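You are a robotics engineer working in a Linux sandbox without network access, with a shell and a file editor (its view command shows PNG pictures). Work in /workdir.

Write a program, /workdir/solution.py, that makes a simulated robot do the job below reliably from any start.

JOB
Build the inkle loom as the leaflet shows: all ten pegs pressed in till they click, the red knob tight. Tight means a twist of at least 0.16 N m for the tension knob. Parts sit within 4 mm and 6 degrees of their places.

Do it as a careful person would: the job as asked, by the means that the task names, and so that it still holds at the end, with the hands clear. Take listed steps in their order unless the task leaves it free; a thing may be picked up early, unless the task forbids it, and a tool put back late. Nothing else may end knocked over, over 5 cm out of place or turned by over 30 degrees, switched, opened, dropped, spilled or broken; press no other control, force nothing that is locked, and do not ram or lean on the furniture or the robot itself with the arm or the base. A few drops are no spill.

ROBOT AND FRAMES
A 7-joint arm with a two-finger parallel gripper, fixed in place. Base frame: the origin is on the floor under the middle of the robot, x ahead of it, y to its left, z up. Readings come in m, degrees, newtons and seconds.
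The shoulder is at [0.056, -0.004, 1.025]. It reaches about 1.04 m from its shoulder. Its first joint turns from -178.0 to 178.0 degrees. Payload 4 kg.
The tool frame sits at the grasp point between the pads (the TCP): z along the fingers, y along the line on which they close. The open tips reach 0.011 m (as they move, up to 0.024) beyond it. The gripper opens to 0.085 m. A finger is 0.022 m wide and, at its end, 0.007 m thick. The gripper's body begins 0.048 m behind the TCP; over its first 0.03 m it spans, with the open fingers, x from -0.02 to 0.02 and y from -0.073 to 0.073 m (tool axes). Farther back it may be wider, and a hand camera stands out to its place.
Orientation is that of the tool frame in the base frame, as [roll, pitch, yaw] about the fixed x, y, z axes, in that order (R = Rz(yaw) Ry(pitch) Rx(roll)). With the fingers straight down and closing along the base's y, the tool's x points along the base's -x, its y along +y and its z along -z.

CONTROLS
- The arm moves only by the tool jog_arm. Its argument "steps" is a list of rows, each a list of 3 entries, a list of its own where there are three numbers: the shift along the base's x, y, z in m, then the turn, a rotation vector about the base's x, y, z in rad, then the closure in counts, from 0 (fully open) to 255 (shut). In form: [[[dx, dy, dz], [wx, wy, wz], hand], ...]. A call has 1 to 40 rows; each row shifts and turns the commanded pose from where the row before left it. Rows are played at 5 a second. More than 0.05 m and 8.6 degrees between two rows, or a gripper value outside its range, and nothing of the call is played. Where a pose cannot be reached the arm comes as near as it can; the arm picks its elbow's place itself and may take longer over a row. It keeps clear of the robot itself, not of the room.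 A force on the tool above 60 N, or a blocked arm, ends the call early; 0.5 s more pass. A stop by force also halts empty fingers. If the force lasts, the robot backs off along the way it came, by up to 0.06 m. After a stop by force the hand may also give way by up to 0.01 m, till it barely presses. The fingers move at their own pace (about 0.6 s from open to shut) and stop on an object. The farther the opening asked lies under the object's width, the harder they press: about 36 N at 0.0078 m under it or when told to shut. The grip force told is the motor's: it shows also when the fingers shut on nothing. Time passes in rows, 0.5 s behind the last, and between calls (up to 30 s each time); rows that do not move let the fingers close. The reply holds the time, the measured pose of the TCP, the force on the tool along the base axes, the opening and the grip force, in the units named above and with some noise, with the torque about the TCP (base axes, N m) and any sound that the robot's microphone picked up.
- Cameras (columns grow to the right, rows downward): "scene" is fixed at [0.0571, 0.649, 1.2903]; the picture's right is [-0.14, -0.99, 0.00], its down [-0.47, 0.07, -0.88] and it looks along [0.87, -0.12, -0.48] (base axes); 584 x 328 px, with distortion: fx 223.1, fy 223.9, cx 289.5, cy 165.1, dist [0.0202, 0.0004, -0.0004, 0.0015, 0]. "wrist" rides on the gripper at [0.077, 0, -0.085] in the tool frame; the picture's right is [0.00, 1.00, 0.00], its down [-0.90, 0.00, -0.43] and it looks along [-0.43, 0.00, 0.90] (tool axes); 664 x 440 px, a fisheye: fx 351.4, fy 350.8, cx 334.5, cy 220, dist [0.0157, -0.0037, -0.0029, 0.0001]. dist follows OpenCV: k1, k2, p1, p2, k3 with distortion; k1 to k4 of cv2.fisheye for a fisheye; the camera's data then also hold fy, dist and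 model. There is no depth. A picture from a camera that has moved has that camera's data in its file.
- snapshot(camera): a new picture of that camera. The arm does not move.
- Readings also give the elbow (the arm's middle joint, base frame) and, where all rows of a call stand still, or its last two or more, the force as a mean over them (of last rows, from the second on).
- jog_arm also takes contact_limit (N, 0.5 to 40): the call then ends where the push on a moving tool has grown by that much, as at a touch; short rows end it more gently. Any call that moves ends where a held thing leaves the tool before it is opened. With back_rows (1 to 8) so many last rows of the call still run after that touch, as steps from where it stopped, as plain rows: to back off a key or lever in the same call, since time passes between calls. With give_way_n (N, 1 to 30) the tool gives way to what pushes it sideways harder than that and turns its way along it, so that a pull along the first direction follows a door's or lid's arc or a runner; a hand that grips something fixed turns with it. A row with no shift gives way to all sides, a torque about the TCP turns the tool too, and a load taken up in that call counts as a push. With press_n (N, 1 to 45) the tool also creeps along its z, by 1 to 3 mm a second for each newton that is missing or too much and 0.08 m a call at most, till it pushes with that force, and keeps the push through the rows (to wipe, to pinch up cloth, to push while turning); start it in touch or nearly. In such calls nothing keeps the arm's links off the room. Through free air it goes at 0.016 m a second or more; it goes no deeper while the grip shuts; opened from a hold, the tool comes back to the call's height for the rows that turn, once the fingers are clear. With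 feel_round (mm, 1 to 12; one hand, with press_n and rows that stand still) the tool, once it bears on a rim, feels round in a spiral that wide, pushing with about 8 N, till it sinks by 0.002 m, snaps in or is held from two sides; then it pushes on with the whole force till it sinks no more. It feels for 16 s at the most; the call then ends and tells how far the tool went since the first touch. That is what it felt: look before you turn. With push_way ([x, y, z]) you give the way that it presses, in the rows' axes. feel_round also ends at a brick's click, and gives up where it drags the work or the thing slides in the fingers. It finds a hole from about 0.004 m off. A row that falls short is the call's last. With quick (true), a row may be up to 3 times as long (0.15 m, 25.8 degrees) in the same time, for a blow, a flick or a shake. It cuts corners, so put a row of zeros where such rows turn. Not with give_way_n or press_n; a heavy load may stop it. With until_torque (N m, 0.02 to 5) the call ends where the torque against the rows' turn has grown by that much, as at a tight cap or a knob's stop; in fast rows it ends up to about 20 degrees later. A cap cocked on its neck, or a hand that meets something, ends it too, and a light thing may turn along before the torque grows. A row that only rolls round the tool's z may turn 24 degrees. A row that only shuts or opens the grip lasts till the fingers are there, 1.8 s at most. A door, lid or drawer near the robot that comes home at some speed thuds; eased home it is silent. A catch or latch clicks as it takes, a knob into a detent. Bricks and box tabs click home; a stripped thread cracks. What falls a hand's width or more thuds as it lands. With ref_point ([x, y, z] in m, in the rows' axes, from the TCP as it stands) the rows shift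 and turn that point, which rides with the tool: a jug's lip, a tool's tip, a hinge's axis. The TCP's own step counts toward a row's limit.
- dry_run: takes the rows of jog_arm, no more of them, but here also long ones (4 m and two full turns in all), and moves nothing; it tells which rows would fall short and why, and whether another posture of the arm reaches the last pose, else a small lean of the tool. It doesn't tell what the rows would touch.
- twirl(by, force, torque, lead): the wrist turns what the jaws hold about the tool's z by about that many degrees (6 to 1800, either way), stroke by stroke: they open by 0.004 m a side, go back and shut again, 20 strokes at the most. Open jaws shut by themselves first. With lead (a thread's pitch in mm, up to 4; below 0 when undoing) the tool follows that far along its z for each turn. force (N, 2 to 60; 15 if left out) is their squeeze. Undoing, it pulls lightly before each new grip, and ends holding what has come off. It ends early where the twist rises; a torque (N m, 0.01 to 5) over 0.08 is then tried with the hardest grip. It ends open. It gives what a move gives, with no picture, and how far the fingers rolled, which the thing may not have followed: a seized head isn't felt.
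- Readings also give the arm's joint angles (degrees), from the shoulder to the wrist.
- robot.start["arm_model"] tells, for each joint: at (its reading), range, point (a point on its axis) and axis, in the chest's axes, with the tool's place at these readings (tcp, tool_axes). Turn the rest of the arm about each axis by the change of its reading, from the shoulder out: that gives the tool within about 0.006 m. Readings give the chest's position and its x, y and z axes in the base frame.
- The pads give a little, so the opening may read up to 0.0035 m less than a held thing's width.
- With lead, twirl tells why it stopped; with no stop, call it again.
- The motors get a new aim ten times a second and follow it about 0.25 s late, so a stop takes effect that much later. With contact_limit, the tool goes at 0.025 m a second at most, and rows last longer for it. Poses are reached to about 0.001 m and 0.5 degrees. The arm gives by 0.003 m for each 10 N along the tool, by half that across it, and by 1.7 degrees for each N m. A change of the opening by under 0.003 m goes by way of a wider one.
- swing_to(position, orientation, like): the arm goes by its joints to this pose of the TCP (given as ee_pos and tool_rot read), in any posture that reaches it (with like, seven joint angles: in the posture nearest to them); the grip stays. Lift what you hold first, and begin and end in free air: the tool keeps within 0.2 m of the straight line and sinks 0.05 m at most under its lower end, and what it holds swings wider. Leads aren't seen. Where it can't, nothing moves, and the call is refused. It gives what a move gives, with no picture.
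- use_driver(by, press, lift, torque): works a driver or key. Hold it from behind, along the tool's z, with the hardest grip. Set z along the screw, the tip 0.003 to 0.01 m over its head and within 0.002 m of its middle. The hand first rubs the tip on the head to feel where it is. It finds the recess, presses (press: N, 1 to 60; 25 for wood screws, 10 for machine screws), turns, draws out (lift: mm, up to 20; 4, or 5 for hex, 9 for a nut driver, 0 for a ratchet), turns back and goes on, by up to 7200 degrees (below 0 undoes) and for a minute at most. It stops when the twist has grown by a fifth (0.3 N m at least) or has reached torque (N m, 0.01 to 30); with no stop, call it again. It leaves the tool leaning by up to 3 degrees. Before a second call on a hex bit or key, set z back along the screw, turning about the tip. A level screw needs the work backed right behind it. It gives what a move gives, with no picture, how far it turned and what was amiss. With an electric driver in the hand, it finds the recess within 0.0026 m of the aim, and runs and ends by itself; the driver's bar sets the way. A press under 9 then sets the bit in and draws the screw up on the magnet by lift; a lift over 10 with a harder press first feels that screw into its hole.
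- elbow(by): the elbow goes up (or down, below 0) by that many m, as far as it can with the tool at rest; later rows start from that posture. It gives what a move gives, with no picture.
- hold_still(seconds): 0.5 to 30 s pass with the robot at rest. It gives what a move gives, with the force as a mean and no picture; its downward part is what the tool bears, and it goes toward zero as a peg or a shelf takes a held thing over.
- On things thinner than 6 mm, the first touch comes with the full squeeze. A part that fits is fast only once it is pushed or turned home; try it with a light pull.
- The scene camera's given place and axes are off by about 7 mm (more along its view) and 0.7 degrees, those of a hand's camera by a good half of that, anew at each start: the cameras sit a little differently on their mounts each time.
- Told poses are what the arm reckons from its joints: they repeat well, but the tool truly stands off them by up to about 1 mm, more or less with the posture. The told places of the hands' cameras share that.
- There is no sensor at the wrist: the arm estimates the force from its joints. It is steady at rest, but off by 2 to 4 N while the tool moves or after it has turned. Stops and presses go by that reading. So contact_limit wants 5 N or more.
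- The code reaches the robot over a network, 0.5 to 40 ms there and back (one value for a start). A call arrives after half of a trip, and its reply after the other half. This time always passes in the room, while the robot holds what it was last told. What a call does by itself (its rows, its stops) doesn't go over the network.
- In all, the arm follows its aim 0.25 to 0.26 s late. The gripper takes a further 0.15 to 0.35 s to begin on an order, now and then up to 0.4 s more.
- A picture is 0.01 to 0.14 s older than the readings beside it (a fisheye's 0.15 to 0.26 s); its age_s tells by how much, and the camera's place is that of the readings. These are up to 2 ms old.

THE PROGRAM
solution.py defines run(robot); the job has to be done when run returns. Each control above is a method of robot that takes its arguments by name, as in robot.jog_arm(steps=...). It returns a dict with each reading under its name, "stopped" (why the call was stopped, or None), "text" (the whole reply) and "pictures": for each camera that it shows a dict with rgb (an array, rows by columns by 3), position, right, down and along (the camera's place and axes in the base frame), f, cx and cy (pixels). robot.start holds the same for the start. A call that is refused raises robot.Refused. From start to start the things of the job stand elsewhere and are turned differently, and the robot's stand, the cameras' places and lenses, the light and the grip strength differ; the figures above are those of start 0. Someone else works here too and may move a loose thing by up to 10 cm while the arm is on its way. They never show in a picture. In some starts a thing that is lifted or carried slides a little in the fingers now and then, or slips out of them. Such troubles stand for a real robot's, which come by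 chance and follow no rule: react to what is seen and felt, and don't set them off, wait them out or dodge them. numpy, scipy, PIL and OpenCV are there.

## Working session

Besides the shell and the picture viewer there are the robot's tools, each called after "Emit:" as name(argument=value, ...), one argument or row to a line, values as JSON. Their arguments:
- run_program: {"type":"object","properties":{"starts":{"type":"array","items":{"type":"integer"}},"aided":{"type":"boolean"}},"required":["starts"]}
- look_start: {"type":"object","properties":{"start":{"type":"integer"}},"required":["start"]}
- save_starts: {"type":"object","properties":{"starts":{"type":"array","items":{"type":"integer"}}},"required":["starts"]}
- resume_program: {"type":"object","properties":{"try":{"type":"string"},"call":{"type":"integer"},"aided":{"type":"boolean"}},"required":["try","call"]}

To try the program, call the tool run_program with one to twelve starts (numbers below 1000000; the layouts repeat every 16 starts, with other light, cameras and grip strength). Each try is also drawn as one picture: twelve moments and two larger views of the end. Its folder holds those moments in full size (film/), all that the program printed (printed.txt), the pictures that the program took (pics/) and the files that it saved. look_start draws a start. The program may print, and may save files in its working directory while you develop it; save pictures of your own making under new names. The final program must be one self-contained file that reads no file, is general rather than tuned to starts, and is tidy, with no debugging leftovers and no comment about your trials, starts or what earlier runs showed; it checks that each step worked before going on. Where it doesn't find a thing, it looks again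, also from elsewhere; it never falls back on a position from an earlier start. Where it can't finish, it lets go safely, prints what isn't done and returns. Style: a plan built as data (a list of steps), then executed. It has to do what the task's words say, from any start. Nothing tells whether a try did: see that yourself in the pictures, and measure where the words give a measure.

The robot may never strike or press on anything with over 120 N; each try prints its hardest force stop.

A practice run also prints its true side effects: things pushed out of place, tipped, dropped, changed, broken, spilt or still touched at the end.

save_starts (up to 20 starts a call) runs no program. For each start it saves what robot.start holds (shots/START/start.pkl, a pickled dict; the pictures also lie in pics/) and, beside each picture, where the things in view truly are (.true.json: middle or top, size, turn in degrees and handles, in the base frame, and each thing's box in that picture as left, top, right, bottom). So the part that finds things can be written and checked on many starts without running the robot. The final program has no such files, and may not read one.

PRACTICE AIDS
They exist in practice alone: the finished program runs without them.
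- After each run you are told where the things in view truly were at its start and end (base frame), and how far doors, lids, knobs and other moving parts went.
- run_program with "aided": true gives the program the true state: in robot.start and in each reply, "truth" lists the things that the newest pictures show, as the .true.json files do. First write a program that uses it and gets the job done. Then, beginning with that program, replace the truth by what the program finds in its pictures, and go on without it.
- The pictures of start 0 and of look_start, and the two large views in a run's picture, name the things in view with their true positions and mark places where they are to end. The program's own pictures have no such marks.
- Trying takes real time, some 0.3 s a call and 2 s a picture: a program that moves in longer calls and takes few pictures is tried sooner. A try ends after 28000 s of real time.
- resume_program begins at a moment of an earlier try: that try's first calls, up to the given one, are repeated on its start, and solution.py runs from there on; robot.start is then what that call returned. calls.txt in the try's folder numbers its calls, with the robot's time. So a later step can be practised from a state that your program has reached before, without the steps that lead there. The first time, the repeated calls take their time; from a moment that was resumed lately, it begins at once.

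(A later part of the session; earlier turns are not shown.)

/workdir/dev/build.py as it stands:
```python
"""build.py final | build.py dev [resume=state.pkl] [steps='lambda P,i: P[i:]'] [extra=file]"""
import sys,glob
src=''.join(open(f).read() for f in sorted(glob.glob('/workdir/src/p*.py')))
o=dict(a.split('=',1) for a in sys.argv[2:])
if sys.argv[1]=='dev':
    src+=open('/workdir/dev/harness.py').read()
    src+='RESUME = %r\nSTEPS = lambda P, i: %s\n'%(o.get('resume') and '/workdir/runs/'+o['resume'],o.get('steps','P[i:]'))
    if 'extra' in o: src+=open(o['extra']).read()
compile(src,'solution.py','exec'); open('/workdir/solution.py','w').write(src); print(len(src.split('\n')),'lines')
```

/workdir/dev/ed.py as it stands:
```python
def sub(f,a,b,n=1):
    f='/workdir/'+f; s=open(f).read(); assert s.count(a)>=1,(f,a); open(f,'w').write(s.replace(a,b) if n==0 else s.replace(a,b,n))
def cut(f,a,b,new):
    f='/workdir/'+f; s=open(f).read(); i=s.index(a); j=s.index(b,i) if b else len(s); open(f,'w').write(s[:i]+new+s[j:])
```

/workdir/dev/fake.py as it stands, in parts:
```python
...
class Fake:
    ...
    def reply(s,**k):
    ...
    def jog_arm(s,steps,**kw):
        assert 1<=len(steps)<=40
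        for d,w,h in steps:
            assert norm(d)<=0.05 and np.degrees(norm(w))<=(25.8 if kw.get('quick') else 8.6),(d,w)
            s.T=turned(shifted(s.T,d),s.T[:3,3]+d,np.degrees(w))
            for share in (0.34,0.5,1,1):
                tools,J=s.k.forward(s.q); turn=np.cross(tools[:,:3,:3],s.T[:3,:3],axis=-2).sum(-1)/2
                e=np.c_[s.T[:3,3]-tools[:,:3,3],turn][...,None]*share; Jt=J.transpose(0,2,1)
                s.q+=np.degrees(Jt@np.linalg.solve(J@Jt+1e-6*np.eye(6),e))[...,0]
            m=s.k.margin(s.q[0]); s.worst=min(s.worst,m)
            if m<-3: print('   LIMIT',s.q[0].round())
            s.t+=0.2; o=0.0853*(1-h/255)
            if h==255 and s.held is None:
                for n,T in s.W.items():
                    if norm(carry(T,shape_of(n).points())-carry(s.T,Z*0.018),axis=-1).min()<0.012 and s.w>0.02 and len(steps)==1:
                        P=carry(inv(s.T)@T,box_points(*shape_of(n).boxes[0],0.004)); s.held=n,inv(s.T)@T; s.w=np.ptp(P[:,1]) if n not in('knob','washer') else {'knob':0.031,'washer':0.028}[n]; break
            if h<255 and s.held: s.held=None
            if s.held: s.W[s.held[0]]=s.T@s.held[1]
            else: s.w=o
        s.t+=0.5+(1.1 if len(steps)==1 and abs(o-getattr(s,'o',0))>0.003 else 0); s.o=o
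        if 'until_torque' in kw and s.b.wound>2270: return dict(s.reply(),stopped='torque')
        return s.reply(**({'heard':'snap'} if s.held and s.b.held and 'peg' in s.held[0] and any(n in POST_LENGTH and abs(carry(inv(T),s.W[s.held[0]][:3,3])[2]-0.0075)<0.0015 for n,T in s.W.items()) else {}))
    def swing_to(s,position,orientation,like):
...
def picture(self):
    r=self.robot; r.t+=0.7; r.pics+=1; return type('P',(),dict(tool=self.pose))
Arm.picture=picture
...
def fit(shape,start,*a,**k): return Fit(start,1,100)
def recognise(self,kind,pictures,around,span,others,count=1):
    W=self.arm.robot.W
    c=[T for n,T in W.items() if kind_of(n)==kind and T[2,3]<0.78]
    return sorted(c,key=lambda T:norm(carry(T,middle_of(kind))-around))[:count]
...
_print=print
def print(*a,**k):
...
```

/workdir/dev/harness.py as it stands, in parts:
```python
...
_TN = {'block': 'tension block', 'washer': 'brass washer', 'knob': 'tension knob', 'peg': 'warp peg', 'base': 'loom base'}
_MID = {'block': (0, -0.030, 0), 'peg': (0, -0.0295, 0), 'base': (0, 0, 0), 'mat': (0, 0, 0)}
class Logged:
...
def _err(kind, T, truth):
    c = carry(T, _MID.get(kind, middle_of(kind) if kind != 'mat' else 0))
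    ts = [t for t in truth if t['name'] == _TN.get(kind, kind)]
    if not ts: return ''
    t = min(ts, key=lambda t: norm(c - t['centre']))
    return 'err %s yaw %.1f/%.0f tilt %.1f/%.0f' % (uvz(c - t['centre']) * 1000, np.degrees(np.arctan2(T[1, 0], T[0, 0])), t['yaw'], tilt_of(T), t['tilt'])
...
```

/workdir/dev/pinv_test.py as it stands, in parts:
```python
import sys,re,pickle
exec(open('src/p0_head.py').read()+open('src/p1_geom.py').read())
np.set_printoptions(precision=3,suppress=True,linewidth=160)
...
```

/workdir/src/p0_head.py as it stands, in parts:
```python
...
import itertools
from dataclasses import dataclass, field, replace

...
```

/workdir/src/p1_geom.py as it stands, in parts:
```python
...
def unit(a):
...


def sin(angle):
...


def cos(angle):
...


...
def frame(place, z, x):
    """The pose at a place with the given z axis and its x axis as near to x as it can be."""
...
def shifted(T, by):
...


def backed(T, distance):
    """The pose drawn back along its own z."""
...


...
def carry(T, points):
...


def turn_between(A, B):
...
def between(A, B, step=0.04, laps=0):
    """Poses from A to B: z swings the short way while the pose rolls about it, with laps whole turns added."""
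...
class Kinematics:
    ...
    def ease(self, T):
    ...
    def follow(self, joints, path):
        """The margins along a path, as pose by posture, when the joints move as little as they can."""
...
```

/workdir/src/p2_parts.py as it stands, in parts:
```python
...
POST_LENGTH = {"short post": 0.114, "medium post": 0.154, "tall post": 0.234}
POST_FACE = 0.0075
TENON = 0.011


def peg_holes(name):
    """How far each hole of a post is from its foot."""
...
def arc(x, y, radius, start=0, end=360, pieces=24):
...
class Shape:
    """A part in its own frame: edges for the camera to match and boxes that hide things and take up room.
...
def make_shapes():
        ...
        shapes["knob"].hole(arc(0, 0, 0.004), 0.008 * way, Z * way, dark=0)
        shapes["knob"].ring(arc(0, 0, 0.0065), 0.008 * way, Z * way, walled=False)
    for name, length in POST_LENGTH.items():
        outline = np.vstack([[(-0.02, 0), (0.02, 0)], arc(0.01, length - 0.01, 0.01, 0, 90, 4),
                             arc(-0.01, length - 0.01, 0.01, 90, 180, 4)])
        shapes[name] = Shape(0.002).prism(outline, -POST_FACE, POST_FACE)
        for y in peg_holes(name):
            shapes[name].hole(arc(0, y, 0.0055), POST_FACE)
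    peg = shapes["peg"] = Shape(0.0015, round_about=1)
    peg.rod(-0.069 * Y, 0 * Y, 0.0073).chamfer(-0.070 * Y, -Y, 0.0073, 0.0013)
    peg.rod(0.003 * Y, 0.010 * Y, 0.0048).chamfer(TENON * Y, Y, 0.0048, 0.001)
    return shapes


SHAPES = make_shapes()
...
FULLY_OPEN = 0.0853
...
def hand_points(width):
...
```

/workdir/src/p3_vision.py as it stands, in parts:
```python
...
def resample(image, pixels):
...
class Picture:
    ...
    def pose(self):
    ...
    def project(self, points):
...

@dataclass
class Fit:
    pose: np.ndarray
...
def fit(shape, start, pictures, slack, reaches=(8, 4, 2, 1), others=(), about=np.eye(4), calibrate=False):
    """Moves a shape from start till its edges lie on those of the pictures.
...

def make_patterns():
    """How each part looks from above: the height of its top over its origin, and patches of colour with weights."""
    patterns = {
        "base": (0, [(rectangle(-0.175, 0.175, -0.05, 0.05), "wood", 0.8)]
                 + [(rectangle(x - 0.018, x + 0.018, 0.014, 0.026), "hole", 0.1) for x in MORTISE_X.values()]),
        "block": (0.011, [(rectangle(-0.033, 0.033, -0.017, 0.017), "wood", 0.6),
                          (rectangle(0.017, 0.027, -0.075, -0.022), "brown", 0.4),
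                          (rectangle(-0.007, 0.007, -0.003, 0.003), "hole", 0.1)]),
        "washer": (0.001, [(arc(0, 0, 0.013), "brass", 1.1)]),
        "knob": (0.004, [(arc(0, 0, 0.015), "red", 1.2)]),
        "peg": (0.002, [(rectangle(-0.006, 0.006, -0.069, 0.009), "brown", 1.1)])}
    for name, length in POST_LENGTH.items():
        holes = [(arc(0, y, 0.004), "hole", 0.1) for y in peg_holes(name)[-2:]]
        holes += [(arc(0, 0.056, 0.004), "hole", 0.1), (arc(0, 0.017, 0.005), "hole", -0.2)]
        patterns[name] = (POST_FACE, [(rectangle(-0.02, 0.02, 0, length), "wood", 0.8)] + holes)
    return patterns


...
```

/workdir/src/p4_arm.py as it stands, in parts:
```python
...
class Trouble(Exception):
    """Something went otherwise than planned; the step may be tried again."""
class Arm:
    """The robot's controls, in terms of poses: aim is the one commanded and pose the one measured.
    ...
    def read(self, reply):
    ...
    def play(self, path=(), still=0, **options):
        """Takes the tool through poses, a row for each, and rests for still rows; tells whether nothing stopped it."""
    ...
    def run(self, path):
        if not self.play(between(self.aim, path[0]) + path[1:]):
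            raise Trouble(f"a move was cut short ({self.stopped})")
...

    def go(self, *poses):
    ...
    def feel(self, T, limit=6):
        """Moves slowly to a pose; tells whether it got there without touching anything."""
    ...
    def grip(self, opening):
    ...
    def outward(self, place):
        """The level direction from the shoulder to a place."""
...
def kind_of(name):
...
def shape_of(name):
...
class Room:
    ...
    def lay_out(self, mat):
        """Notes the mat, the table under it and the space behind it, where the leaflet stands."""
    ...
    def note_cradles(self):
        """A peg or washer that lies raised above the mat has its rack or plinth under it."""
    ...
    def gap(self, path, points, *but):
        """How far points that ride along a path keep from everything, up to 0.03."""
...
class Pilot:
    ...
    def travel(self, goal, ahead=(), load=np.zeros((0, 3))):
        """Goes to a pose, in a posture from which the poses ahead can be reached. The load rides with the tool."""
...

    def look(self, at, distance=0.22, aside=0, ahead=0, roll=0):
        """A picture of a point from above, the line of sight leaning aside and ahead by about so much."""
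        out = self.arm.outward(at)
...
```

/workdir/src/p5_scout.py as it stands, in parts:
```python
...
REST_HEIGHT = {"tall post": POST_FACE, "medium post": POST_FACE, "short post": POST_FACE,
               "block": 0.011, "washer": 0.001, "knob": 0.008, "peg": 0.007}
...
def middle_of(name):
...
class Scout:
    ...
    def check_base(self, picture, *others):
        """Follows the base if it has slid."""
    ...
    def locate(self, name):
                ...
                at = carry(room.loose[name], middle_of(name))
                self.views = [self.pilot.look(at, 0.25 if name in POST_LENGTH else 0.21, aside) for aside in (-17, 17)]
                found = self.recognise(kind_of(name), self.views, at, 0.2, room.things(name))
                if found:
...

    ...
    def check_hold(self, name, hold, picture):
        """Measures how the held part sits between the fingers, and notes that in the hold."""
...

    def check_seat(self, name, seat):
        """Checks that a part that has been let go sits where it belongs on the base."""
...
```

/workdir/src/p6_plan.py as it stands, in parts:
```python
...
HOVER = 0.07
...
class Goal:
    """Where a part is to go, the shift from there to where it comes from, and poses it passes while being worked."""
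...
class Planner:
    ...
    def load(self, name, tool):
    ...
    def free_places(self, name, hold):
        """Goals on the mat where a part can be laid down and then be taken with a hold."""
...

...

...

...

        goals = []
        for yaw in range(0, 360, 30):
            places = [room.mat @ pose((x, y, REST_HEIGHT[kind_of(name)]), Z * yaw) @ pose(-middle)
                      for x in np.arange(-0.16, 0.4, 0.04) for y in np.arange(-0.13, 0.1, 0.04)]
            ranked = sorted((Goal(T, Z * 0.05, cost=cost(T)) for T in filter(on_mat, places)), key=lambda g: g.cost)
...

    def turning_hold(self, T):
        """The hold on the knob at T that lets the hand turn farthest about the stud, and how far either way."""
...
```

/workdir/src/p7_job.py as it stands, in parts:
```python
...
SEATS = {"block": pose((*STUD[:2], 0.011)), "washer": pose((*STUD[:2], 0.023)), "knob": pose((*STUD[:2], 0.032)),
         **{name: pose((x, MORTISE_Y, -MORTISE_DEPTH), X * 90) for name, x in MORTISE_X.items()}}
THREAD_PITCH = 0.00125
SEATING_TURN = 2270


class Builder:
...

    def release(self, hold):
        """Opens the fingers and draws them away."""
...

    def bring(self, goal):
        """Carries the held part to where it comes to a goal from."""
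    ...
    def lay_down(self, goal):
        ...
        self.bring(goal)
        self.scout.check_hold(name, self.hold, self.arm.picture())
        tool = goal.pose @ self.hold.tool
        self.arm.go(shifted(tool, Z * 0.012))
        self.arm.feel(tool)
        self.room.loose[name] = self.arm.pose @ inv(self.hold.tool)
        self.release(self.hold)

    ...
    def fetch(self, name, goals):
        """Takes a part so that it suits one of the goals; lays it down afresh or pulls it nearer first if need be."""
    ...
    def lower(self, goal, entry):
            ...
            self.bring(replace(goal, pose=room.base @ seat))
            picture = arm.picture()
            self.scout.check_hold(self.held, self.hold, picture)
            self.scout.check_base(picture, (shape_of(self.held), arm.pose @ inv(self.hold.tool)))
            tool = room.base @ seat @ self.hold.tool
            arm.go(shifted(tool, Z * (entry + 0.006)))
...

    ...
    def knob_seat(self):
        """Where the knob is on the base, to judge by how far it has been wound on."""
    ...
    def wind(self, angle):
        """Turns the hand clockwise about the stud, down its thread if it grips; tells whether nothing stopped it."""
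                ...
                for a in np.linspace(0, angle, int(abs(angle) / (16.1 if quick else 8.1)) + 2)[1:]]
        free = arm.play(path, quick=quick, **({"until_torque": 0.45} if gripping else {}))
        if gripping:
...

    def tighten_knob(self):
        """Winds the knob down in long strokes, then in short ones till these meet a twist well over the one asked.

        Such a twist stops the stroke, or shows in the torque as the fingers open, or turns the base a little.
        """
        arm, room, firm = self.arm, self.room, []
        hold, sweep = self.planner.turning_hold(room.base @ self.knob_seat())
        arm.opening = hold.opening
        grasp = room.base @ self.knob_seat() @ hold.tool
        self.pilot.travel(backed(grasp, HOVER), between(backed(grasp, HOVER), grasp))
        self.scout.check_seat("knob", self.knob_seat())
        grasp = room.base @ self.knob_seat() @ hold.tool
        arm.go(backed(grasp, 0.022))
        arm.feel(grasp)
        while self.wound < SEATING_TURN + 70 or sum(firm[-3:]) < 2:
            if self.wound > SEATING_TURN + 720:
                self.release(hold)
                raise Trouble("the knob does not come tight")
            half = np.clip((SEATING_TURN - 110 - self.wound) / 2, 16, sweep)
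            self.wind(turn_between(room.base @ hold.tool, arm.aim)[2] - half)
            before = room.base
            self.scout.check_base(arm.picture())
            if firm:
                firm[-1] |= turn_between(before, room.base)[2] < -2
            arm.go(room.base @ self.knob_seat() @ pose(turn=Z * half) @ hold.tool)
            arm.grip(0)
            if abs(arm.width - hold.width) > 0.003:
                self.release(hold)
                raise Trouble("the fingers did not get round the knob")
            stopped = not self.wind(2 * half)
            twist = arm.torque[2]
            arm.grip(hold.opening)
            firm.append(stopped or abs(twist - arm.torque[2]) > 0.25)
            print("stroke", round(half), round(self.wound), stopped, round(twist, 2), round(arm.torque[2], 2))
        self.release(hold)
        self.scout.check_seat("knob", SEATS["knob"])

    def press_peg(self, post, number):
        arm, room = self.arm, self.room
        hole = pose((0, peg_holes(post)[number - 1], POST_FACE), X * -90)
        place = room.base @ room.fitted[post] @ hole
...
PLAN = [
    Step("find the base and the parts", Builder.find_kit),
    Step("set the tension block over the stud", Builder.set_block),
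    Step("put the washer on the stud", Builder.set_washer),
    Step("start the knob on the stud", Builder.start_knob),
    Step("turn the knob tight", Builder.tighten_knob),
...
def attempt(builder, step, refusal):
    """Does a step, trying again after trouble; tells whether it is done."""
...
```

```bash
cd /workdir; grep -n -B9 -A9 "left the tool" runs/022_start26*/log.txt | cut -c1-210 | head -70; ls runs/022_start26*; cat runs/022_start26*/printed.txt | tail -5 | cut -c1-300
```

```text
112-  pick knob tilt 20 w 0.031 cost 40
113-    c83 t126.7  try_route<travel n24  [ 51.9 479.6 832.1] F [-1.1  0.1 -1.5] w51.1 q [  56   27    9  133  -35   -7 -136]   
114-    pic 23 off [-1.3 -0.1 -0.3] 0.13
115-  fit#120 confirm knob [21, 22, 23] sup 0.67 n330 moved [-0.   0.2  1.1] [-0.3 -0.2 -0. ] err [-0.1  0.2  0.6] yaw -10.9/112 tilt 46.1/42
116-  fit#121 confirm knob [23] sup 0.89 n94 moved [-0.1  0.1  0.1] [-0. -0. -0.] err [-0.2  0.3  0.6] yaw -10.9/112 tilt 46.1/42
117-    c86 t128.5  pick<pick n2  [ 56.2 502.4 790.7] F [-1.6  0.8 -0.1] w51.1 q [  49   35    1  130  -33  -13 -138]   
118-    c87 t130.2  feel<pick n6 {'contact_limit': 6} [ 58.8 511.2 772. ] F [-0.4  0.6 -0.6] w51.1 q [  47   39   -1  129  -31  -16 -138]   
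119-    c88 t131.8  grip<pick n1  [ 58.9 511.5 772.3] F [-0.3  0.7 -0.8] w31.3 q [  47   39   -1  129  -31  -16 -138]   
120-    c89 t132.8  pick<pick n2  [ 59.  511.3 832.3] F [-0.1  0.9 -1.9] w31.3 q [  57   29   12  127  -38   -2 -133]   
121:    c90 t134.8  try_route<travel n9  [157.1 602.  829.2] F [ 2.1 -0.9 -1. ] w0.0 q [  59   48   32   82  -12   50 -120]  stopped in row 8: the held thing left the tool; the commanded pose is now the measure
122:TROUBLE c90 p23 a move was cut short (stopped in row 8: the held thing left the tool; the commanded pose is now the measured one)
123:start the knob on the stud: a move was cut short (stopped in row 8: the held thing left the tool; the commanded pose is now the measured one)
124-    c91 t136.2  grip<release n1  [155.6 602.7 829.5] F [ 0.3  0.2 -0.8] w50.8 q [  59   48   32   82  -12   50 -120]   
125-    c92 t137.1  release<let_go n2  [137.4 600.5 897.9] F [-0.1 -0.3 -0.2] w50.8 q [  62   43   34   79  -10   59 -122]   
126-    c93 t141.1  try_route<travel n16  [124.  577.6 907. ] F [0.3 0.3 1.1] w85.3 q [ 58  28  14 107  33  28 -37]   
127-    pic 24 off [-2.7  1.   0.9] 0.06
128-    c96 t143.8  try_route<travel n5  [182.9 564.3 906.2] F [-0.7  0.4 -0.8] w85.3 q [ -8  34 -38 106  -1  24   9]   
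129-    pic 25 off [-1.6  0.1  0.3] 0.30
130-  recognise#141 knob [24, 25] 1 of 1 cpu 0.7
131-       [-135.4 -175.7  -24. ]  err [ 0.  -0.5  0.1] yaw -0.0/111 tilt 0.0/0
132-  pick knob tilt 20 w 0.031 cost 40
--
368-    c302 t424.4 swing_to swing<change_posture n0 {'like': [2.731014669870786, 4.281902519455861, -5.5922370145523704e-15, 113.3327559950582, -25.532806300837695, 19.814407603477502, 32.69226895105682]} [ 36
369-    c303 t426.7  try_route<travel n8  [477.9 613.3 825. ] F [ 0.4  0.9 -0.9] w60.5 q [ -9  52 -22  94 -33 -10  52]   
370-    pic 57 off [0.3 0.3 0.2] 0.11
371-  fit#213 confirm short post [55, 56, 57] sup 0.96 n723 moved [-0. -0. -0.] [-0.   0.2 -0. ] err [-0.2  0.6 -0.2] yaw 104.7/105 tilt 0.2/0
372-  fit#214 confirm short post [57] sup 0.92 n217 moved [-0.1 -0.2  0. ] [-0. -0.  0.] err [-0.3  0.4 -0.2] yaw 104.7/105 tilt 0.0/0
373-    c306 t428.6  pick<pick n2  [494.6 642.1 791.1] F [ 0.3  0.3 -0.9] w60.5 q [ -7  58 -20  87 -33  -9  52]   
374-    c307 t430.3  feel<pick n6 {'contact_limit': 6} [502.3 655.6 775.9] F [-0.8 -0.6  0.3] w60.5 q [ -5  61 -19  84 -33  -8  52]   
375-    c308 t432.2  grip<pick n1  [502.3 655.7 776. ] F [-1.  -0.3  0.6] w40.0 q [ -5  61 -19  84 -33  -8  52]   
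376-    c309 t433.1  pick<pick n2  [502.1 655.6 835.9] F [-1.3 -0.4 -1.7] w40.0 q [ -1  53 -12  84 -37  -1  49]   
377:    c310 t435.8  try_route<travel n27  [407.4 679.1 973. ] F [-1.3  1.4  0.5] w0.0 q [ 21  37  15  85 -50  20   7] thud stopped in row 11: the held thing left the tool; the commanded pose is now the measure
378:TROUBLE c310 p57 a move was cut short (stopped in row 11: the held thing left the tool; the commanded pose is now the measured one)
379:stand the short post in its mortise: a move was cut short (stopped in row 11: the held thing left the tool; the commanded pose is now the measured one)
380-    c311 t437.1  grip<release n1  [410.6 677.9 973.4] F [-0.4  1.   0.6] w60.5 q [ 21  37  16  85 -50  20   7]   
381-    c312 t438.1  release<let_go n2  [ 390.7  632.5 1022.7] F [-2.2  1.2 -0.4] w60.1 q [ 24  28  19  92 -47  23   5]   
382-    c313 t440.4  try_route<travel n7  [ 392.8  708.2 1084.5] F [-0.4 -0.1 -0.3] w85.3 q [ 35  50  37  33 -11  76   2]   
383-    pic 58 off [ 2.9 -1.1 -0.1] 0.52
384-    c316 t443.5  try_route<travel n5  [ 462.7  666.2 1084.5] F [-1.3 -0.6 -1.5] w85.3 q [  8  49  18  32 -36  79  12]   
385-    pic 59 off [ 1.8 -0.8  0.4] 0.54
386-  recognise#221 short post [58, 59] 1 of 1 cpu 0.6
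387-       [255.8 -21.  -26.3]  err [ 0.1  1.2 -0.3] yaw 97.3/97 tilt 0.0/0
388-  pick short post tilt 52 w 0.04 cost 7
calls.txt
film
film.png
log.txt
pics
printed.txt
solution.py
state_0.pkl
state_117.pkl
state_294.pkl
state_30.pkl
state_335.pkl
state_378.pkl
state_453.pkl
state_53.pkl
state_539.pkl
state_76.pkl
trace.pkl
TROUBLE c491 p95 the short post does not stand as it did
TROUBLE c512 p99 the peg has shifted in the fingers
TROUBLE c539 p105 the short post does not stand as it did
Not done: press peg 1 into the short post; press peg 2 into the short post; press peg 1 into the tall post; press peg 2 into the tall post; press peg 3 into the tall post
END t 817.6 calls 539 pics 105 cpu 57
```

```bash
cd /workdir; cat > tmp/e.py <<'E'
exec(open('/workdir/dev/ed.py').read())
f='src/p2_parts.py'
sub(f,'''    peg = shapes["peg"] =''','''    shapes["hole"] = Shape(0.001, round_about=2).hole(arc(0, 0, 0.0055), 0)
    peg = shapes["peg"] =''')
sub(f,'TENON = 0.011\n','TENON = 0.011\nKNOB_LOBES = 12\n')
f='src/p3_vision.py'
sub(f,'''def make_patterns():''','''def knob_spin(picture, T):
    """How the knob at T is turned, up to whole lobes; read off the part of its rim that has no wall behind it."""
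    angles = np.arange(0, 360, 30 / KNOB_LOBES)
    out = np.c_[cos(angles), sin(angles), 0 * angles]
    rings = out * np.arange(0.013, 0.018, 0.0004)[:, None, None] + Z * 0.008
    redness = (np.log(resample(picture.rgb, picture.project(carry(T, rings))) + 4) @ (1, -2, 1)).mean(0)
    ripple = redness - np.mean([np.roll(redness, k) for k in range(-6, 6)], 0)
    clear = np.clip(0.5 - 4 * (unit(carry(inv(T), picture.pose[:3, 3]) - rings.mean(0)) * out).sum(-1), 0, 1)
    return np.angle((clear * ripple) @ np.exp(1j * KNOB_LOBES * np.radians(angles)), deg=True) / KNOB_LOBES


def make_patterns():''')
f='src/p5_scout.py'
sub(f,'''                self.views = [self.pilot.look(at, 0.25 if name in POST_LENGTH else 0.21, aside) for aside in (-17, 17)]
''','''                distance, stance = 0.25 if name in POST_LENGTH else 0.21, (25, 180) if kind_of(name) == "peg" else ()
                self.views = [self.pilot.look(at, distance, aside, *stance) for aside in (-17, 17)]
''')
sub(f,'''    def check_seat(self''','''    def find_hole(self, home, held):
        """Looks along the held peg at the hole before it; gives the pose that takes the peg home."""
        face = pose(turn=X * 90)
        level = frame(home[:3, 3], -home[:3, 1], np.cross(home[:3, 1], Z))
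        found = fit(SHAPES["hole"], level, [self.arm.picture()], (0.003, 0.0001, 0.003, 0.1, 0.1, 0.1), (12, 6, 3, 1), [held])
        if found.support < 0.45 or found.count < 12:
            raise Trouble("the hole is not where it should be")
        return shifted(home, found.pose[:3, 3] - home[:3, 3])

    def check_seat(self'''.replace('        face = pose(turn=X * 90)\n',''))
f='src/p6_plan.py'
sub(f,'''        goals = []
        for yaw in range(0, 360, 30):
            places = [room.mat @ pose((x, y, REST_HEIGHT[kind_of(name)]), Z * yaw) @ pose(-middle)
''','''        goals, level = [], max(REST_HEIGHT[kind_of(name)], 0.0008 - carry(tool, hand_points(hold.width))[:, 2].min())
        for yaw in range(0, 360, 30):
            places = [room.mat @ pose((x, y, level), Z * yaw) @ pose(-middle)
''')
f='src/p7_job.py'
cut(f,'    def tighten_knob(self):','@dataclass\nclass Step','''    def tighten_knob(self):
        """Winds the knob down in long strokes, then in short ones till it no longer follows the hand.

        The fully squeezed pads slip on it, or take the whole base along, only at a twist well over the one asked.
        """
        arm, room, lobe = self.arm, self.room, 360 / KNOB_LOBES
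        hold, sweep = self.planner.turning_hold(room.base @ self.knob_seat())
        arm.opening = hold.opening
        grasp = room.base @ self.knob_seat() @ hold.tool
        self.pilot.travel(backed(grasp, HOVER), between(backed(grasp, HOVER), grasp))
        self.scout.check_seat("knob", self.knob_seat())
        grasp = room.base @ self.knob_seat() @ hold.tool
        arm.go(backed(grasp, 0.022))
        arm.feel(grasp)
        stalls, spin, most = 0, None, max(self.wound, SEATING_TURN) + 540
        while self.wound < most:
            half = lobe / 4 if stalls else np.clip((SEATING_TURN - 30 - self.wound) / 2, lobe / 4, sweep)
            self.wind(turn_between(room.base @ hold.tool, arm.aim)[2] - half)
            before, picture = room.base, arm.picture()
            self.scout.check_base(picture)
            knob = fit(SHAPES["knob"], room.base @ self.knob_seat(), [picture], (0.002, 0.002, 0.0005, 0.1, 0.1, 0.1)).pose
            spin, spin_before = knob_spin(picture, knob) + self.wound, spin
            if spin_before is not None:
                slip = abs((spin - spin_before + lobe / 2) % lobe - lobe / 2)
                stalls = stalls + 2 if turn_between(before, room.base)[2] < -4 else (stalls + 1) * (slip > lobe / 4)
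                print("stroke", round(self.wound), "slip", round(slip, 1), "stalls", stalls, arm.torque.round(2))
            if stalls >= 2:
                break
            arm.go(room.base @ self.knob_seat() @ pose(turn=Z * half) @ hold.tool)
            arm.grip(0)
            if abs(arm.width - hold.width) > 0.003:
                break
            self.wind(lobe / 2 if stalls else 2 * half)
            arm.grip(hold.opening)
        self.release(hold)
        if stalls < 2:
            raise Trouble("the knob does not come tight")
        self.scout.check_seat("knob", SEATS["knob"])

    def press_peg(self, post, number):
        arm, room, height = self.arm, self.room, peg_holes(post)[number - 1]
        hole = SEATS[post] @ pose((0, height, POST_FACE), X * -90)
        place = room.base @ hole
        goals = [Goal(T, T[:3, 1] * -0.045 + Z * 0.07, [T @ pose(turn=Y * twist) for twist in (14, -14)], abs(roll))
                 for roll in (0, 10, -10, 20, -20) for T in [place @ pose(turn=Y * roll)]]
        pegs = [name for name in room.loose if kind_of(name) == "peg"] or ["peg 0"]
        goal = self.fetch(min(pegs, key=lambda name: norm(room.loose.get(name, place)[:3, 3] - arm.pose[:3, 3])), goals)
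        seat = inv(room.base) @ goal.pose
        for rise in (0, 0.0012, -0.0012, 0):
            self.bring(replace(goal, pose=room.base @ seat))
            self.take_aim()
            arm.go(room.base @ seat @ pose(Y * -STAND_OFF) @ self.hold.tool)
            home = self.scout.find_hole(room.base @ seat, self.in_hand())
            if self.twist_in(shifted(home, Z * rise), 0.004 + 0.05 * height):
                self.release(self.hold)
                room.fitted[f"peg {number} of the {post}"] = hole
                return
        raise Trouble("the peg will not click in")

    def twist_in(self, home, give):
        """Works the peg in till it clicks, twisting it to and fro, which takes too little force to tip the base.

        The post may give way by so much before that.
        """
        arm, tool = self.arm, self.hold.tool

        def twist(depth, advance):
            arm.run([home @ pose(Y * (depth + advance * i / 8), Y * angle) @ tool
                     for i, angle in enumerate((7, 14, 7, 0, -7, -14, -7, 0), 1)])
            print("twist", round((depth + advance) * 1000, 1), (arm.force @ home[:3, :3]).round(1), arm.heard)

        arm.go(home @ pose(Y * (-TENON - 0.002)) @ tool)
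        arm.heard = ""
        for depth in np.arange(-TENON - 0.002, give, 0.002):
            twist(depth, 0.002)
            if "snap" in arm.heard:
                return True
        for depth in np.arange(give, -TENON, -0.006):
            twist(depth, -0.006)
        arm.go(home @ pose(Y * -STAND_OFF) @ tool)
        return False

    def let_go(self):
        """Lays down whatever the hand still holds."""
        arm, name = self.arm, self.held
        if name and abs(arm.width - self.hold.width) < 0.006:
            arm.go(shifted(arm.pose, Z * 0.03))
            here = self.in_hand()[1]
            goals = self.planner.free_places(name, self.hold)
            if not goals:
                raise Trouble(f"there is no room to lay the {kind_of(name)} down")
            self.lay_down(min(goals, key=lambda goal: goal.cost + norm(turn_between(here, goal.pose)) / 5))
        elif name:
            self.room.loose[name] = shifted(self.in_hand()[1], Z * (self.room.mat[2, 3] - arm.pose[2, 3]))
            self.release(self.hold)


''')
sub(f,'SEATING_TURN = 2270\n','SEATING_TURN = 2270\nSTAND_OFF = 0.034\n')
sub(f,'''    def release(self, hold):''','''    def in_hand(self):
        return shape_of(self.held), self.arm.pose @ inv(self.hold.tool)

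    def take_aim(self):
        """Sees how the held part sits in the fingers and where the base is, both in one picture."""
        picture = self.arm.picture()
        self.scout.check_hold(self.held, self.hold, picture)
        self.scout.check_base(picture, self.in_hand())

    def release(self, hold):''')
sub(f,'''            picture = arm.picture()
            self.scout.check_hold(self.held, self.hold, picture)
            self.scout.check_base(picture, (shape_of(self.held), arm.pose @ inv(self.hold.tool)))
''','''            self.take_aim()
''')
sub(f,'''        self.scout.check_hold(name, self.hold, self.arm.picture())
        tool = goal.pose @ self.hold.tool
        self.arm.go(shifted(tool, Z * 0.012))
        self.arm.feel(tool)
        self.room.loose[name] = self.arm.pose @ inv(self.hold.tool)
''','''        with suppress(Trouble):
            self.scout.check_hold(name, self.hold, self.arm.picture())
            self.arm.go(shifted(goal.pose, Z * 0.012) @ self.hold.tool)
        self.arm.feel(goal.pose @ self.hold.tool)
        self.room.loose[name] = self.in_hand()[1]
''')
sub(f,'"until_torque": 0.45','"until_torque": 0.8')
sub('src/p0_head.py','from dataclasses','from contextlib import suppress\nfrom dataclasses')
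sub('src/p4_arm.py','''        if not self.play(between(self.aim, path[0]) + path[1:]):''','''        if not self.play(between(self.aim, path[0]) + path[1:]):''')
sub('dev/harness.py','''_MID.get(kind, middle_of(kind) if kind != 'mat' else 0)''','''_MID[kind] if kind in _MID else middle_of(kind)''')
sub('dev/harness.py',"""'mat': (0, 0, 0)}""","""'mat': (0, 0, 0), 'hole': (0, 0, 0)}""")
E
python3 tmp/e.py; sed -n '/def tighten_knob/,/def press_peg/p' src/p7_job.py | head -5; python3 - <<'E'
import pickle,glob
s=pickle.load(open('/workdir/runs/022_start13/state_446.pkl','rb')); print(s['base'][:3,3], s['mat'][:3,3], list(s['loose']))
E
```

```text
    def tighten_knob(self):
        """Winds the knob down in long strokes, then in short ones till it no longer follows the hand.

        The fully squeezed pads slip on it, or take the whole base along, only at a twist well over the one asked.
        """
[0.66797134 0.24349614 0.78318916] [0.63113626 0.20841073 0.74988771] ['peg 0', 'peg 1', 'peg 2', 'peg 3', 'peg 4', 'peg 5', 'peg 6', 'peg 7', 'peg 8', 'peg 9']
```

```bash
cd /workdir; cat > tmp/e.py <<'E'
exec(open('/workdir/dev/ed.py').read())
sub('dev/fake.py','def recognise(self','def knob_spin(p,T): return -min(p.b.wound,2275)\ndef recognise(self')
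sub('dev/fake.py',"dict(tool=self.pose))","dict(tool=self.pose,b=r.b))")
sub('dev/fake.py',"        if 'until_torque' in kw and s.b.wound>2270: return dict(s.reply(),stopped='torque')\n","")
E
python3 tmp/e.py; (timeout 550 python3 dev/fake.py 13 10 0 > tmp/f1.txt 2>&1 &  timeout 550 python3 dev/fake.py 3 8 11 > tmp/f2.txt 2>&1; wait); cat tmp/f1.txt tmp/f2.txt | cut -c1-220
cat > tmp/x_z.py <<'E'
_load0=_load
def _load(b,s):
    _load0(b,s); b.room.base=shifted(b.room.base,Z*0.0007); b.room.lay_out(shifted(b.room.mat,Z*0.0007)); b.room.note_cradles()
E
python3 dev/build.py dev resume=022_start13/state_446.pkl extra=tmp/x_z.py
```

```text
13 sim 853 [38, 22, 20, 23, 133, 51, 50, 51, 39, 31, 41, 57, 33, 57, 50, 51, 53, 53] pics 116 swings 3 lays 3 drags 0 margin 9 cpu 17
10 sim 834 [32, 22, 19, 59, 192, 25, 51, 98, 31, 31, 32, 34, 33, 32, 33, 35, 37, 37] pics 132 swings 2 lays 4 drags 1 margin 5 cpu 23
0 sim 963 [44, 26, 20, 48, 174, 49, 49, 83, 48, 50, 49, 50, 50, 50, 33, 51, 37, 53] pics 131 swings 3 lays 5 drags 0 margin 9 cpu 25
3 sim 807 [41, 22, 20, 24, 132, 48, 51, 51, 53, 41, 41, 50, 50, 32, 33, 35, 42, 40] pics 116 swings 4 lays 3 drags 0 margin 0 cpu 17
8 sim 746 [32, 22, 22, 24, 132, 24, 27, 53, 48, 49, 32, 34, 33, 33, 39, 35, 42, 66] pics 106 swings 5 lays 0 drags 1 margin 7 cpu 14
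11 sim 916 [32, 27, 20, 25, 174, 59, 53, 58, 40, 51, 41, 57, 33, 65, 33, 51, 37, 60] pics 123 swings 6 lays 3 drags 0 margin 10 cpu 19
1569 lines
```

```bash
cd /workdir; cat > tmp/f.py <<'E'
import sys; sys.argv=['x']; __name__='m'
exec(open('/workdir/dev/fake.py').read()); V_=False
s=int(__import__('os').environ.get('S',0))
r=Fake(s); b=r.b=Builder(r)
for st in PLAN[:1]+PLAN[5:8]: attempt(b,st,r.Refused)
_run=Arm.run
def run_(self,path):
    _run(self,path)
    if len(path)>9: _print('   ',sys._getframe(2).f_code.co_name,sys._getframe(3).f_code.co_name,len(path),self.joints.round())
Arm.run=run_
for st in PLAN[8:]:
    t=r.t; attempt(b,st,r.Refused); _print(st.words,round(r.t-t))
E
S=0 python3 tmp/f.py | head -70
```

```text
    travel look 45 [ 18.  45. -49.  95.  48.  70. 125.]
    travel pick 45 [  55.   28.   33.  121.  -45.   28. -124.]
press peg 1 into the short post 48
    travel look 50 [ 31.  54. -35.  65.  42.  77. 142.]
    travel look 44 [  40.   45.   32.   69.  -35.   80. -143.]
press peg 2 into the short post 49
    travel look 44 [ 26.  42. -42.  96.  43.  66. 128.]
    travel look 44 [  48.   37.   33.   98.  -36.   62. -132.]
press peg 1 into the tall post 49
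    travel look 50 [ 35.  54. -35.  66.  42.  77. 142.]
    travel look 41 [  55.   46.   32.   76.  -29.   63. -126.]
    travel bring 10 [  38.   37.   39.   83.  -37.   59. -124.]
press peg 2 into the tall post 50
    travel look 51 [ 38.  38. -30.  97.  36.  61. 134.]
    travel look 44 [  61.   40.   46.   99.  -44.   67. -126.]
press peg 3 into the tall post 50
    travel look 52 [ 47.  50. -17.  67.  28.  71. 150.]
    travel look 44 [  57.   55.   49.   69.  -51.   82. -136.]
press peg 4 into the tall post 50
    travel look 10 [ 101.   50.   68.   99.  -36.   62. -161.]
    travel bring 10 [  45.   37.   61.   69.  -44.   82. -125.]
press peg 5 into the tall post 33
    travel look 45 [ 51.  50. -16.  67.  27.  71. 150.]
    travel look 44 [  61.   55.   49.   69.  -51.   82. -136.]
    travel bring 18 [  20.   57.   52.   57.  -56.   77. -111.]
press peg 1 into the medium post 51
    travel look 19 [ 107.   53.   71.   98.  -39.   64. -159.]
    travel bring 19 [  28.   52.   56.   65.  -51.   67. -110.]
press peg 2 into the medium post 37
    travel look 54 [ 59.  50.  -8.  66.  21.  70. 154.]
    travel look 44 [  67.   57.   55.   68.  -56.   86. -134.]
    travel bring 20 [  28.   51.   61.   60.  -53.   74. -111.]
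press peg 3 into the medium post 53
```

```bash
cd /workdir; cat > tmp/e.py <<'E'
exec(open('/workdir/dev/ed.py').read())
cut('src/p4_arm.py','    def look(self',None,'''    def viewpoints(self, at, distance, aside, ahead, roll):
        """Poses of the tool from which the camera sees a point much as asked, the closest to that first."""
        out = self.arm.outward(at)
        left, points = np.cross(Z, out), hand_points(FULLY_OPEN)
        choices = itertools.product((1, 1.3, 1.7), (0, 10, -10, 20, -20, 30, 40, 50, 60), (0, 30, -30, 60, -60))
        for farther, lean, twist in sorted(choices, key=lambda c: 80 * c[0] + abs(c[1]) + abs(c[2]) / 4):
            sight = unit(out * np.tan(np.radians(min(ahead + lean, 65))) + left * np.tan(np.radians(aside)) - Z)
            right = out * sin(roll + twist) - left * cos(roll + twist)
            T = frame(at - sight * distance * farther, sight, right) @ inv(self.arm.mount)
            if self.kinematics.ease(T) > 14 and self.room.gap([T], points) > 0.02:
                yield T

    def look(self, at, distance=0.22, aside=0, ahead=0, roll=0):
        """A picture of a point from above, the line of sight leaning aside and ahead by about so much."""
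        arm = self.arm
        choices = list(itertools.islice(self.viewpoints(at, distance, aside, ahead, roll), 8))
        if not choices:
            raise Trouble("the camera cannot be brought to look there")
        direct = (T for T in choices if self.kinematics.follow(arm.joints, between(arm.aim, T)).min() > 10)
        arm.opening = FULLY_OPEN
        self.travel(next(direct, choices[0]))
        return arm.picture()
''')
E
python3 tmp/e.py; (timeout 550 python3 dev/fake.py 13 10 0 > tmp/f1.txt 2>&1 &  timeout 550 python3 dev/fake.py 3 8 11 > tmp/f2.txt 2>&1; wait); cat tmp/f1.txt tmp/f2.txt | cut -c1-220
```

```text
13 sim 734 [32, 25, 20, 23, 133, 61, 50, 51, 31, 33, 32, 34, 33, 33, 33, 35, 37, 37] pics 116 swings 1 lays 3 drags 0 margin 6 cpu 14
10 sim 829 [29, 22, 19, 51, 192, 25, 51, 98, 31, 34, 32, 34, 33, 34, 33, 36, 37, 38] pics 132 swings 1 lays 4 drags 1 margin 8 cpu 24
0 sim 832 [38, 25, 20, 48, 174, 60, 49, 73, 32, 32, 33, 33, 33, 33, 34, 35, 43, 37] pics 131 swings 3 lays 5 drags 0 margin 8 cpu 21
3 sim 752 [30, 22, 21, 24, 132, 48, 50, 51, 31, 32, 32, 34, 32, 32, 39, 35, 37, 70] pics 116 swings 3 lays 3 drags 0 margin 7 cpu 16
8 sim 722 [32, 23, 21, 24, 132, 25, 27, 45, 32, 44, 32, 34, 32, 33, 39, 35, 42, 70] pics 106 swings 5 lays 0 drags 1 margin 7 cpu 14
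11 sim 797 [32, 27, 20, 25, 174, 59, 53, 58, 33, 33, 33, 34, 33, 33, 34, 35, 43, 38] pics 123 swings 3 lays 3 drags 0 margin 10 cpu 16
```

```bash
cd /workdir; python3 dev/build.py dev steps='P[:1]+P[5:]'
```

```text
1574 lines
```

Emit:
run_program(
  starts=[13,10,26],
  aided=true,
)

```text
start 13: the program ran to its end; ended at 371 s after 268 calls; force stops 0; side effects: loom peg is still touched; picture: runs/023_start13/film.png
truly, at the start (base frame, m): short post middle [0.754, -0.009, 0.758], turned -45.0 degrees; tall post middle [0.899, -0.069, 0.758], turned -45.0 degrees; medium post middle [0.82, -0.046, 0.758], turned -45.0 degrees; tension block middle [0.418, 0.193, 0.762], turned 27.0 degrees; brass washer middle [0.569, 0.131, 0.76], turned -45.0 degrees; warp peg middle [0.294, 0.421, 0.763], turned -45.0 degrees; warp peg middle [0.323, 0.392, 0.763], turned -45.0 degrees; warp peg middle [0.353, 0.362, 0.763], turned -45.0 degrees; warp peg middle [0.383, 0.332, 0.763], turned -45.0 degrees; warp peg middle [0.412, 0.302, 0.763], turned -45.0 degrees; warp peg middle [0.386, 0.513, 0.763], turned -45.0 degrees; warp peg middle [0.415, 0.483, 0.763], turned -45.0 degrees; warp peg middle [0.445, 0.454, 0.763], turned -45.0 degrees; warp peg middle [0.475, 0.424, 0.763], turned -45.0 degrees; warp peg middle [0.504, 0.394, 0.763], turned -45.0 degrees; tension knob middle [0.714, 0.055, 0.759], turned 28.0 degrees
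truly, at the end (base frame, m): short post middle [0.599, 0.366, 0.816], turned -48.0 degrees; tall post middle [0.655, 0.303, 0.876], turned -48.0 degrees; medium post middle [0.778, 0.164, 0.836], turned -49.0 degrees; tension block middle [0.418, 0.193, 0.762], turned 27.0 degrees; brass washer middle [0.569, 0.131, 0.76], turned -45.0 degrees; warp peg middle [0.294, 0.421, 0.763], turned -45.0 degrees; warp peg middle [0.323, 0.392, 0.763], turned -45.0 degrees; warp peg middle [0.353, 0.362, 0.763], turned -45.0 degrees; warp peg middle [0.383, 0.332, 0.763], turned -45.0 degrees; warp peg middle [0.53, 0.297, 0.885], turned 135.0 degrees; warp peg middle [0.386, 0.513, 0.763], turned -45.0 degrees; warp peg middle [0.415, 0.484, 0.763], turned -45.0 degrees; warp peg middle [0.445, 0.454, 0.763], turned -45.0 degrees; warp peg middle [0.475, 0.424, 0.763], turned -45.0 degrees; warp peg middle [0.504, 0.394, 0.763], turned -45.0 degrees; tension knob middle [0.714, 0.056, 0.759], turned 28.0 degrees
TROUBLE c196 p43 the base is not where it was
TROUBLE c220 p48 the base is not where it was
TROUBLE c244 p53 the base is not where it was
TROUBLE c268 p58 the base is not where it was
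Not done: press peg 1 into the short post; press peg 2 into the short post; press peg 1 into the tall post; press peg 2 into the tall post; press peg 3 into the tall post
END t 371.1 calls 268 pics 58 cpu 36

start 10: the program ran to its end; ended at 1528 s after 961 calls; force stops 0; side effects: loom peg is still touched; picture: runs/023_start10/film.png
truly, at the start (base frame, m): short post middle [0.87, 0.122, 0.758], turned 105.0 degrees; tall post middle [1.007, -0.031, 0.755], turned -163.0 degrees; medium post middle [0.635, 0.171, 0.758], turned -41.0 degrees; tension block middle [0.527, 0.315, 0.762], turned -45.0 degrees; brass washer middle [0.604, 0.237, 0.76], turned -45.0 degrees; warp peg middle [0.329, 0.527, 0.763], turned -45.0 degrees; warp peg middle [0.359, 0.498, 0.763], turned -45.0 degrees; warp peg middle [0.388, 0.468, 0.763], turned -45.0 degrees; warp peg middle [0.418, 0.438, 0.763], turned -45.0 degrees; warp peg middle [0.448, 0.409, 0.763], turned -45.0 degrees; warp peg middle [0.421, 0.619, 0.763], turned -45.0 degrees; warp peg middle [0.451, 0.59, 0.763], turned -45.0 degrees; warp peg middle [0.48, 0.56, 0.763], turned -45.0 degrees; warp peg middle [0.51, 0.53, 0.763], turned -45.0 degrees; warp peg middle [0.54, 0.5, 0.763], turned -45.0 degrees; tension knob middle [0.412, 0.324, 0.753], turned 112.0 degrees
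truly, at the end (base frame, m): short post middle [0.64, 0.478, 0.816], turned -49.0 degrees; tall post middle [0.694, 0.413, 0.876], turned -49.0 degrees; medium post middle [0.818, 0.276, 0.836], turned -49.0 degrees; tension block middle [0.527, 0.317, 0.762], turned -44.0 degrees; brass washer middle [0.606, 0.238, 0.76], turned -45.0 degrees; warp peg middle [0.33, 0.529, 0.763], turned -45.0 degrees; warp peg middle [0.36, 0.499, 0.763], turned -45.0 degrees; warp peg middle [0.665, 0.387, 0.933], turned -48.0 degrees; warp peg middle [0.666, 0.388, 0.853], turned -48.0 degrees; warp peg middle [0.611, 0.453, 0.814], turned -49.0 degrees; warp peg middle [0.422, 0.621, 0.763], turned -45.0 degrees; warp peg middle [0.642, 0.368, 0.974], turned -49.0 degrees; warp peg middle [0.666, 0.388, 0.893], turned -48.0 degrees; warp peg middle [0.667, 0.389, 0.813], turned -49.0 degrees; warp peg middle [0.611, 0.453, 0.854], turned -49.0 degrees; tension knob middle [0.412, 0.324, 0.75], turned 110.0 degrees
TROUBLE c554 p84 the peg will not click in
TROUBLE c683 p96 the peg will not click in
TROUBLE c812 p108 the peg will not click in
TROUBLE c961 p124 the peg will not click in
Not done: press peg 5 into the tall post; press peg 1 into the medium post; press peg 2 into the medium post; press peg 3 into the medium post
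END t 1528.3 calls 961 pics 124 cpu 52

start 26: the program ran to its end; ended at 1137 s after 728 calls; force stops 0; side effects: none; picture: runs/023_start26/film.png
truly, at the start (base frame, m): short post middle [0.87, 0.121, 0.758], turned 105.0 degrees; tall post middle [1.007, -0.031, 0.755], turned -163.0 degrees; medium post middle [0.635, 0.171, 0.758], turned -41.0 degrees; tension block middle [0.527, 0.315, 0.762], turned -45.0 degrees; brass washer middle [0.605, 0.237, 0.76], turned -45.0 degrees; warp peg middle [0.329, 0.527, 0.763], turned -45.0 degrees; warp peg middle [0.359, 0.497, 0.763], turned -45.0 degrees; warp peg middle [0.389, 0.468, 0.763], turned -45.0 degrees; warp peg middle [0.418, 0.438, 0.763], turned -45.0 degrees; warp peg middle [0.448, 0.408, 0.763], turned -45.0 degrees; warp peg middle [0.421, 0.619, 0.763], turned -45.0 degrees; warp peg middle [0.451, 0.589, 0.763], turned -45.0 degrees; warp peg middle [0.48, 0.56, 0.763], turned -45.0 degrees; warp peg middle [0.51, 0.53, 0.763], turned -45.0 degrees; warp peg middle [0.54, 0.5, 0.763], turned -45.0 degrees; tension knob middle [0.412, 0.324, 0.753], turned 112.0 degrees
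truly, at the end (base frame, m): short post middle [0.627, 0.465, 0.816], turned -46.0 degrees; tall post middle [0.687, 0.404, 0.876], turned -46.0 degrees; medium post middle [0.817, 0.272, 0.836], turned -46.0 degrees; tension block middle [0.527, 0.316, 0.762], turned -44.0 degrees; brass washer middle [0.605, 0.238, 0.76], turned -45.0 degrees; warp peg middle [0.33, 0.528, 0.763], turned -45.0 degrees; warp peg middle [0.36, 0.498, 0.763], turned -45.0 degrees; warp peg middle [0.66, 0.378, 0.934], turned -46.0 degrees; warp peg middle [0.6, 0.438, 0.814], turned -46.0 degrees; warp peg middle [0.422, 0.62, 0.763], turned -45.0 degrees; warp peg middle [0.603, 0.308, 0.758], turned -45.0 degrees; warp peg middle [0.659, 0.378, 0.894], turned -46.0 degrees; warp peg middle [0.66, 0.378, 0.814], turned -46.0 degrees; warp peg middle [0.599, 0.438, 0.854], turned -46.0 degrees; tension knob middle [0.412, 0.324, 0.75], turned 109.0 degrees; project board middle [0.669, 0.315, 0.75], turned -45.0 degrees
TROUBLE c456 p76 the peg will not click in
TROUBLE c585 p88 the peg will not click in
TROUBLE c714 p100 the peg will not click in
TROUBLE c728 p103 the peg lies where it cannot be taken
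Not done: press peg 5 into the tall post; press peg 1 into the medium post; press peg 2 into the medium post; press peg 3 into the medium post
END t 1136.8 calls 728 pics 103 cpu 49
```

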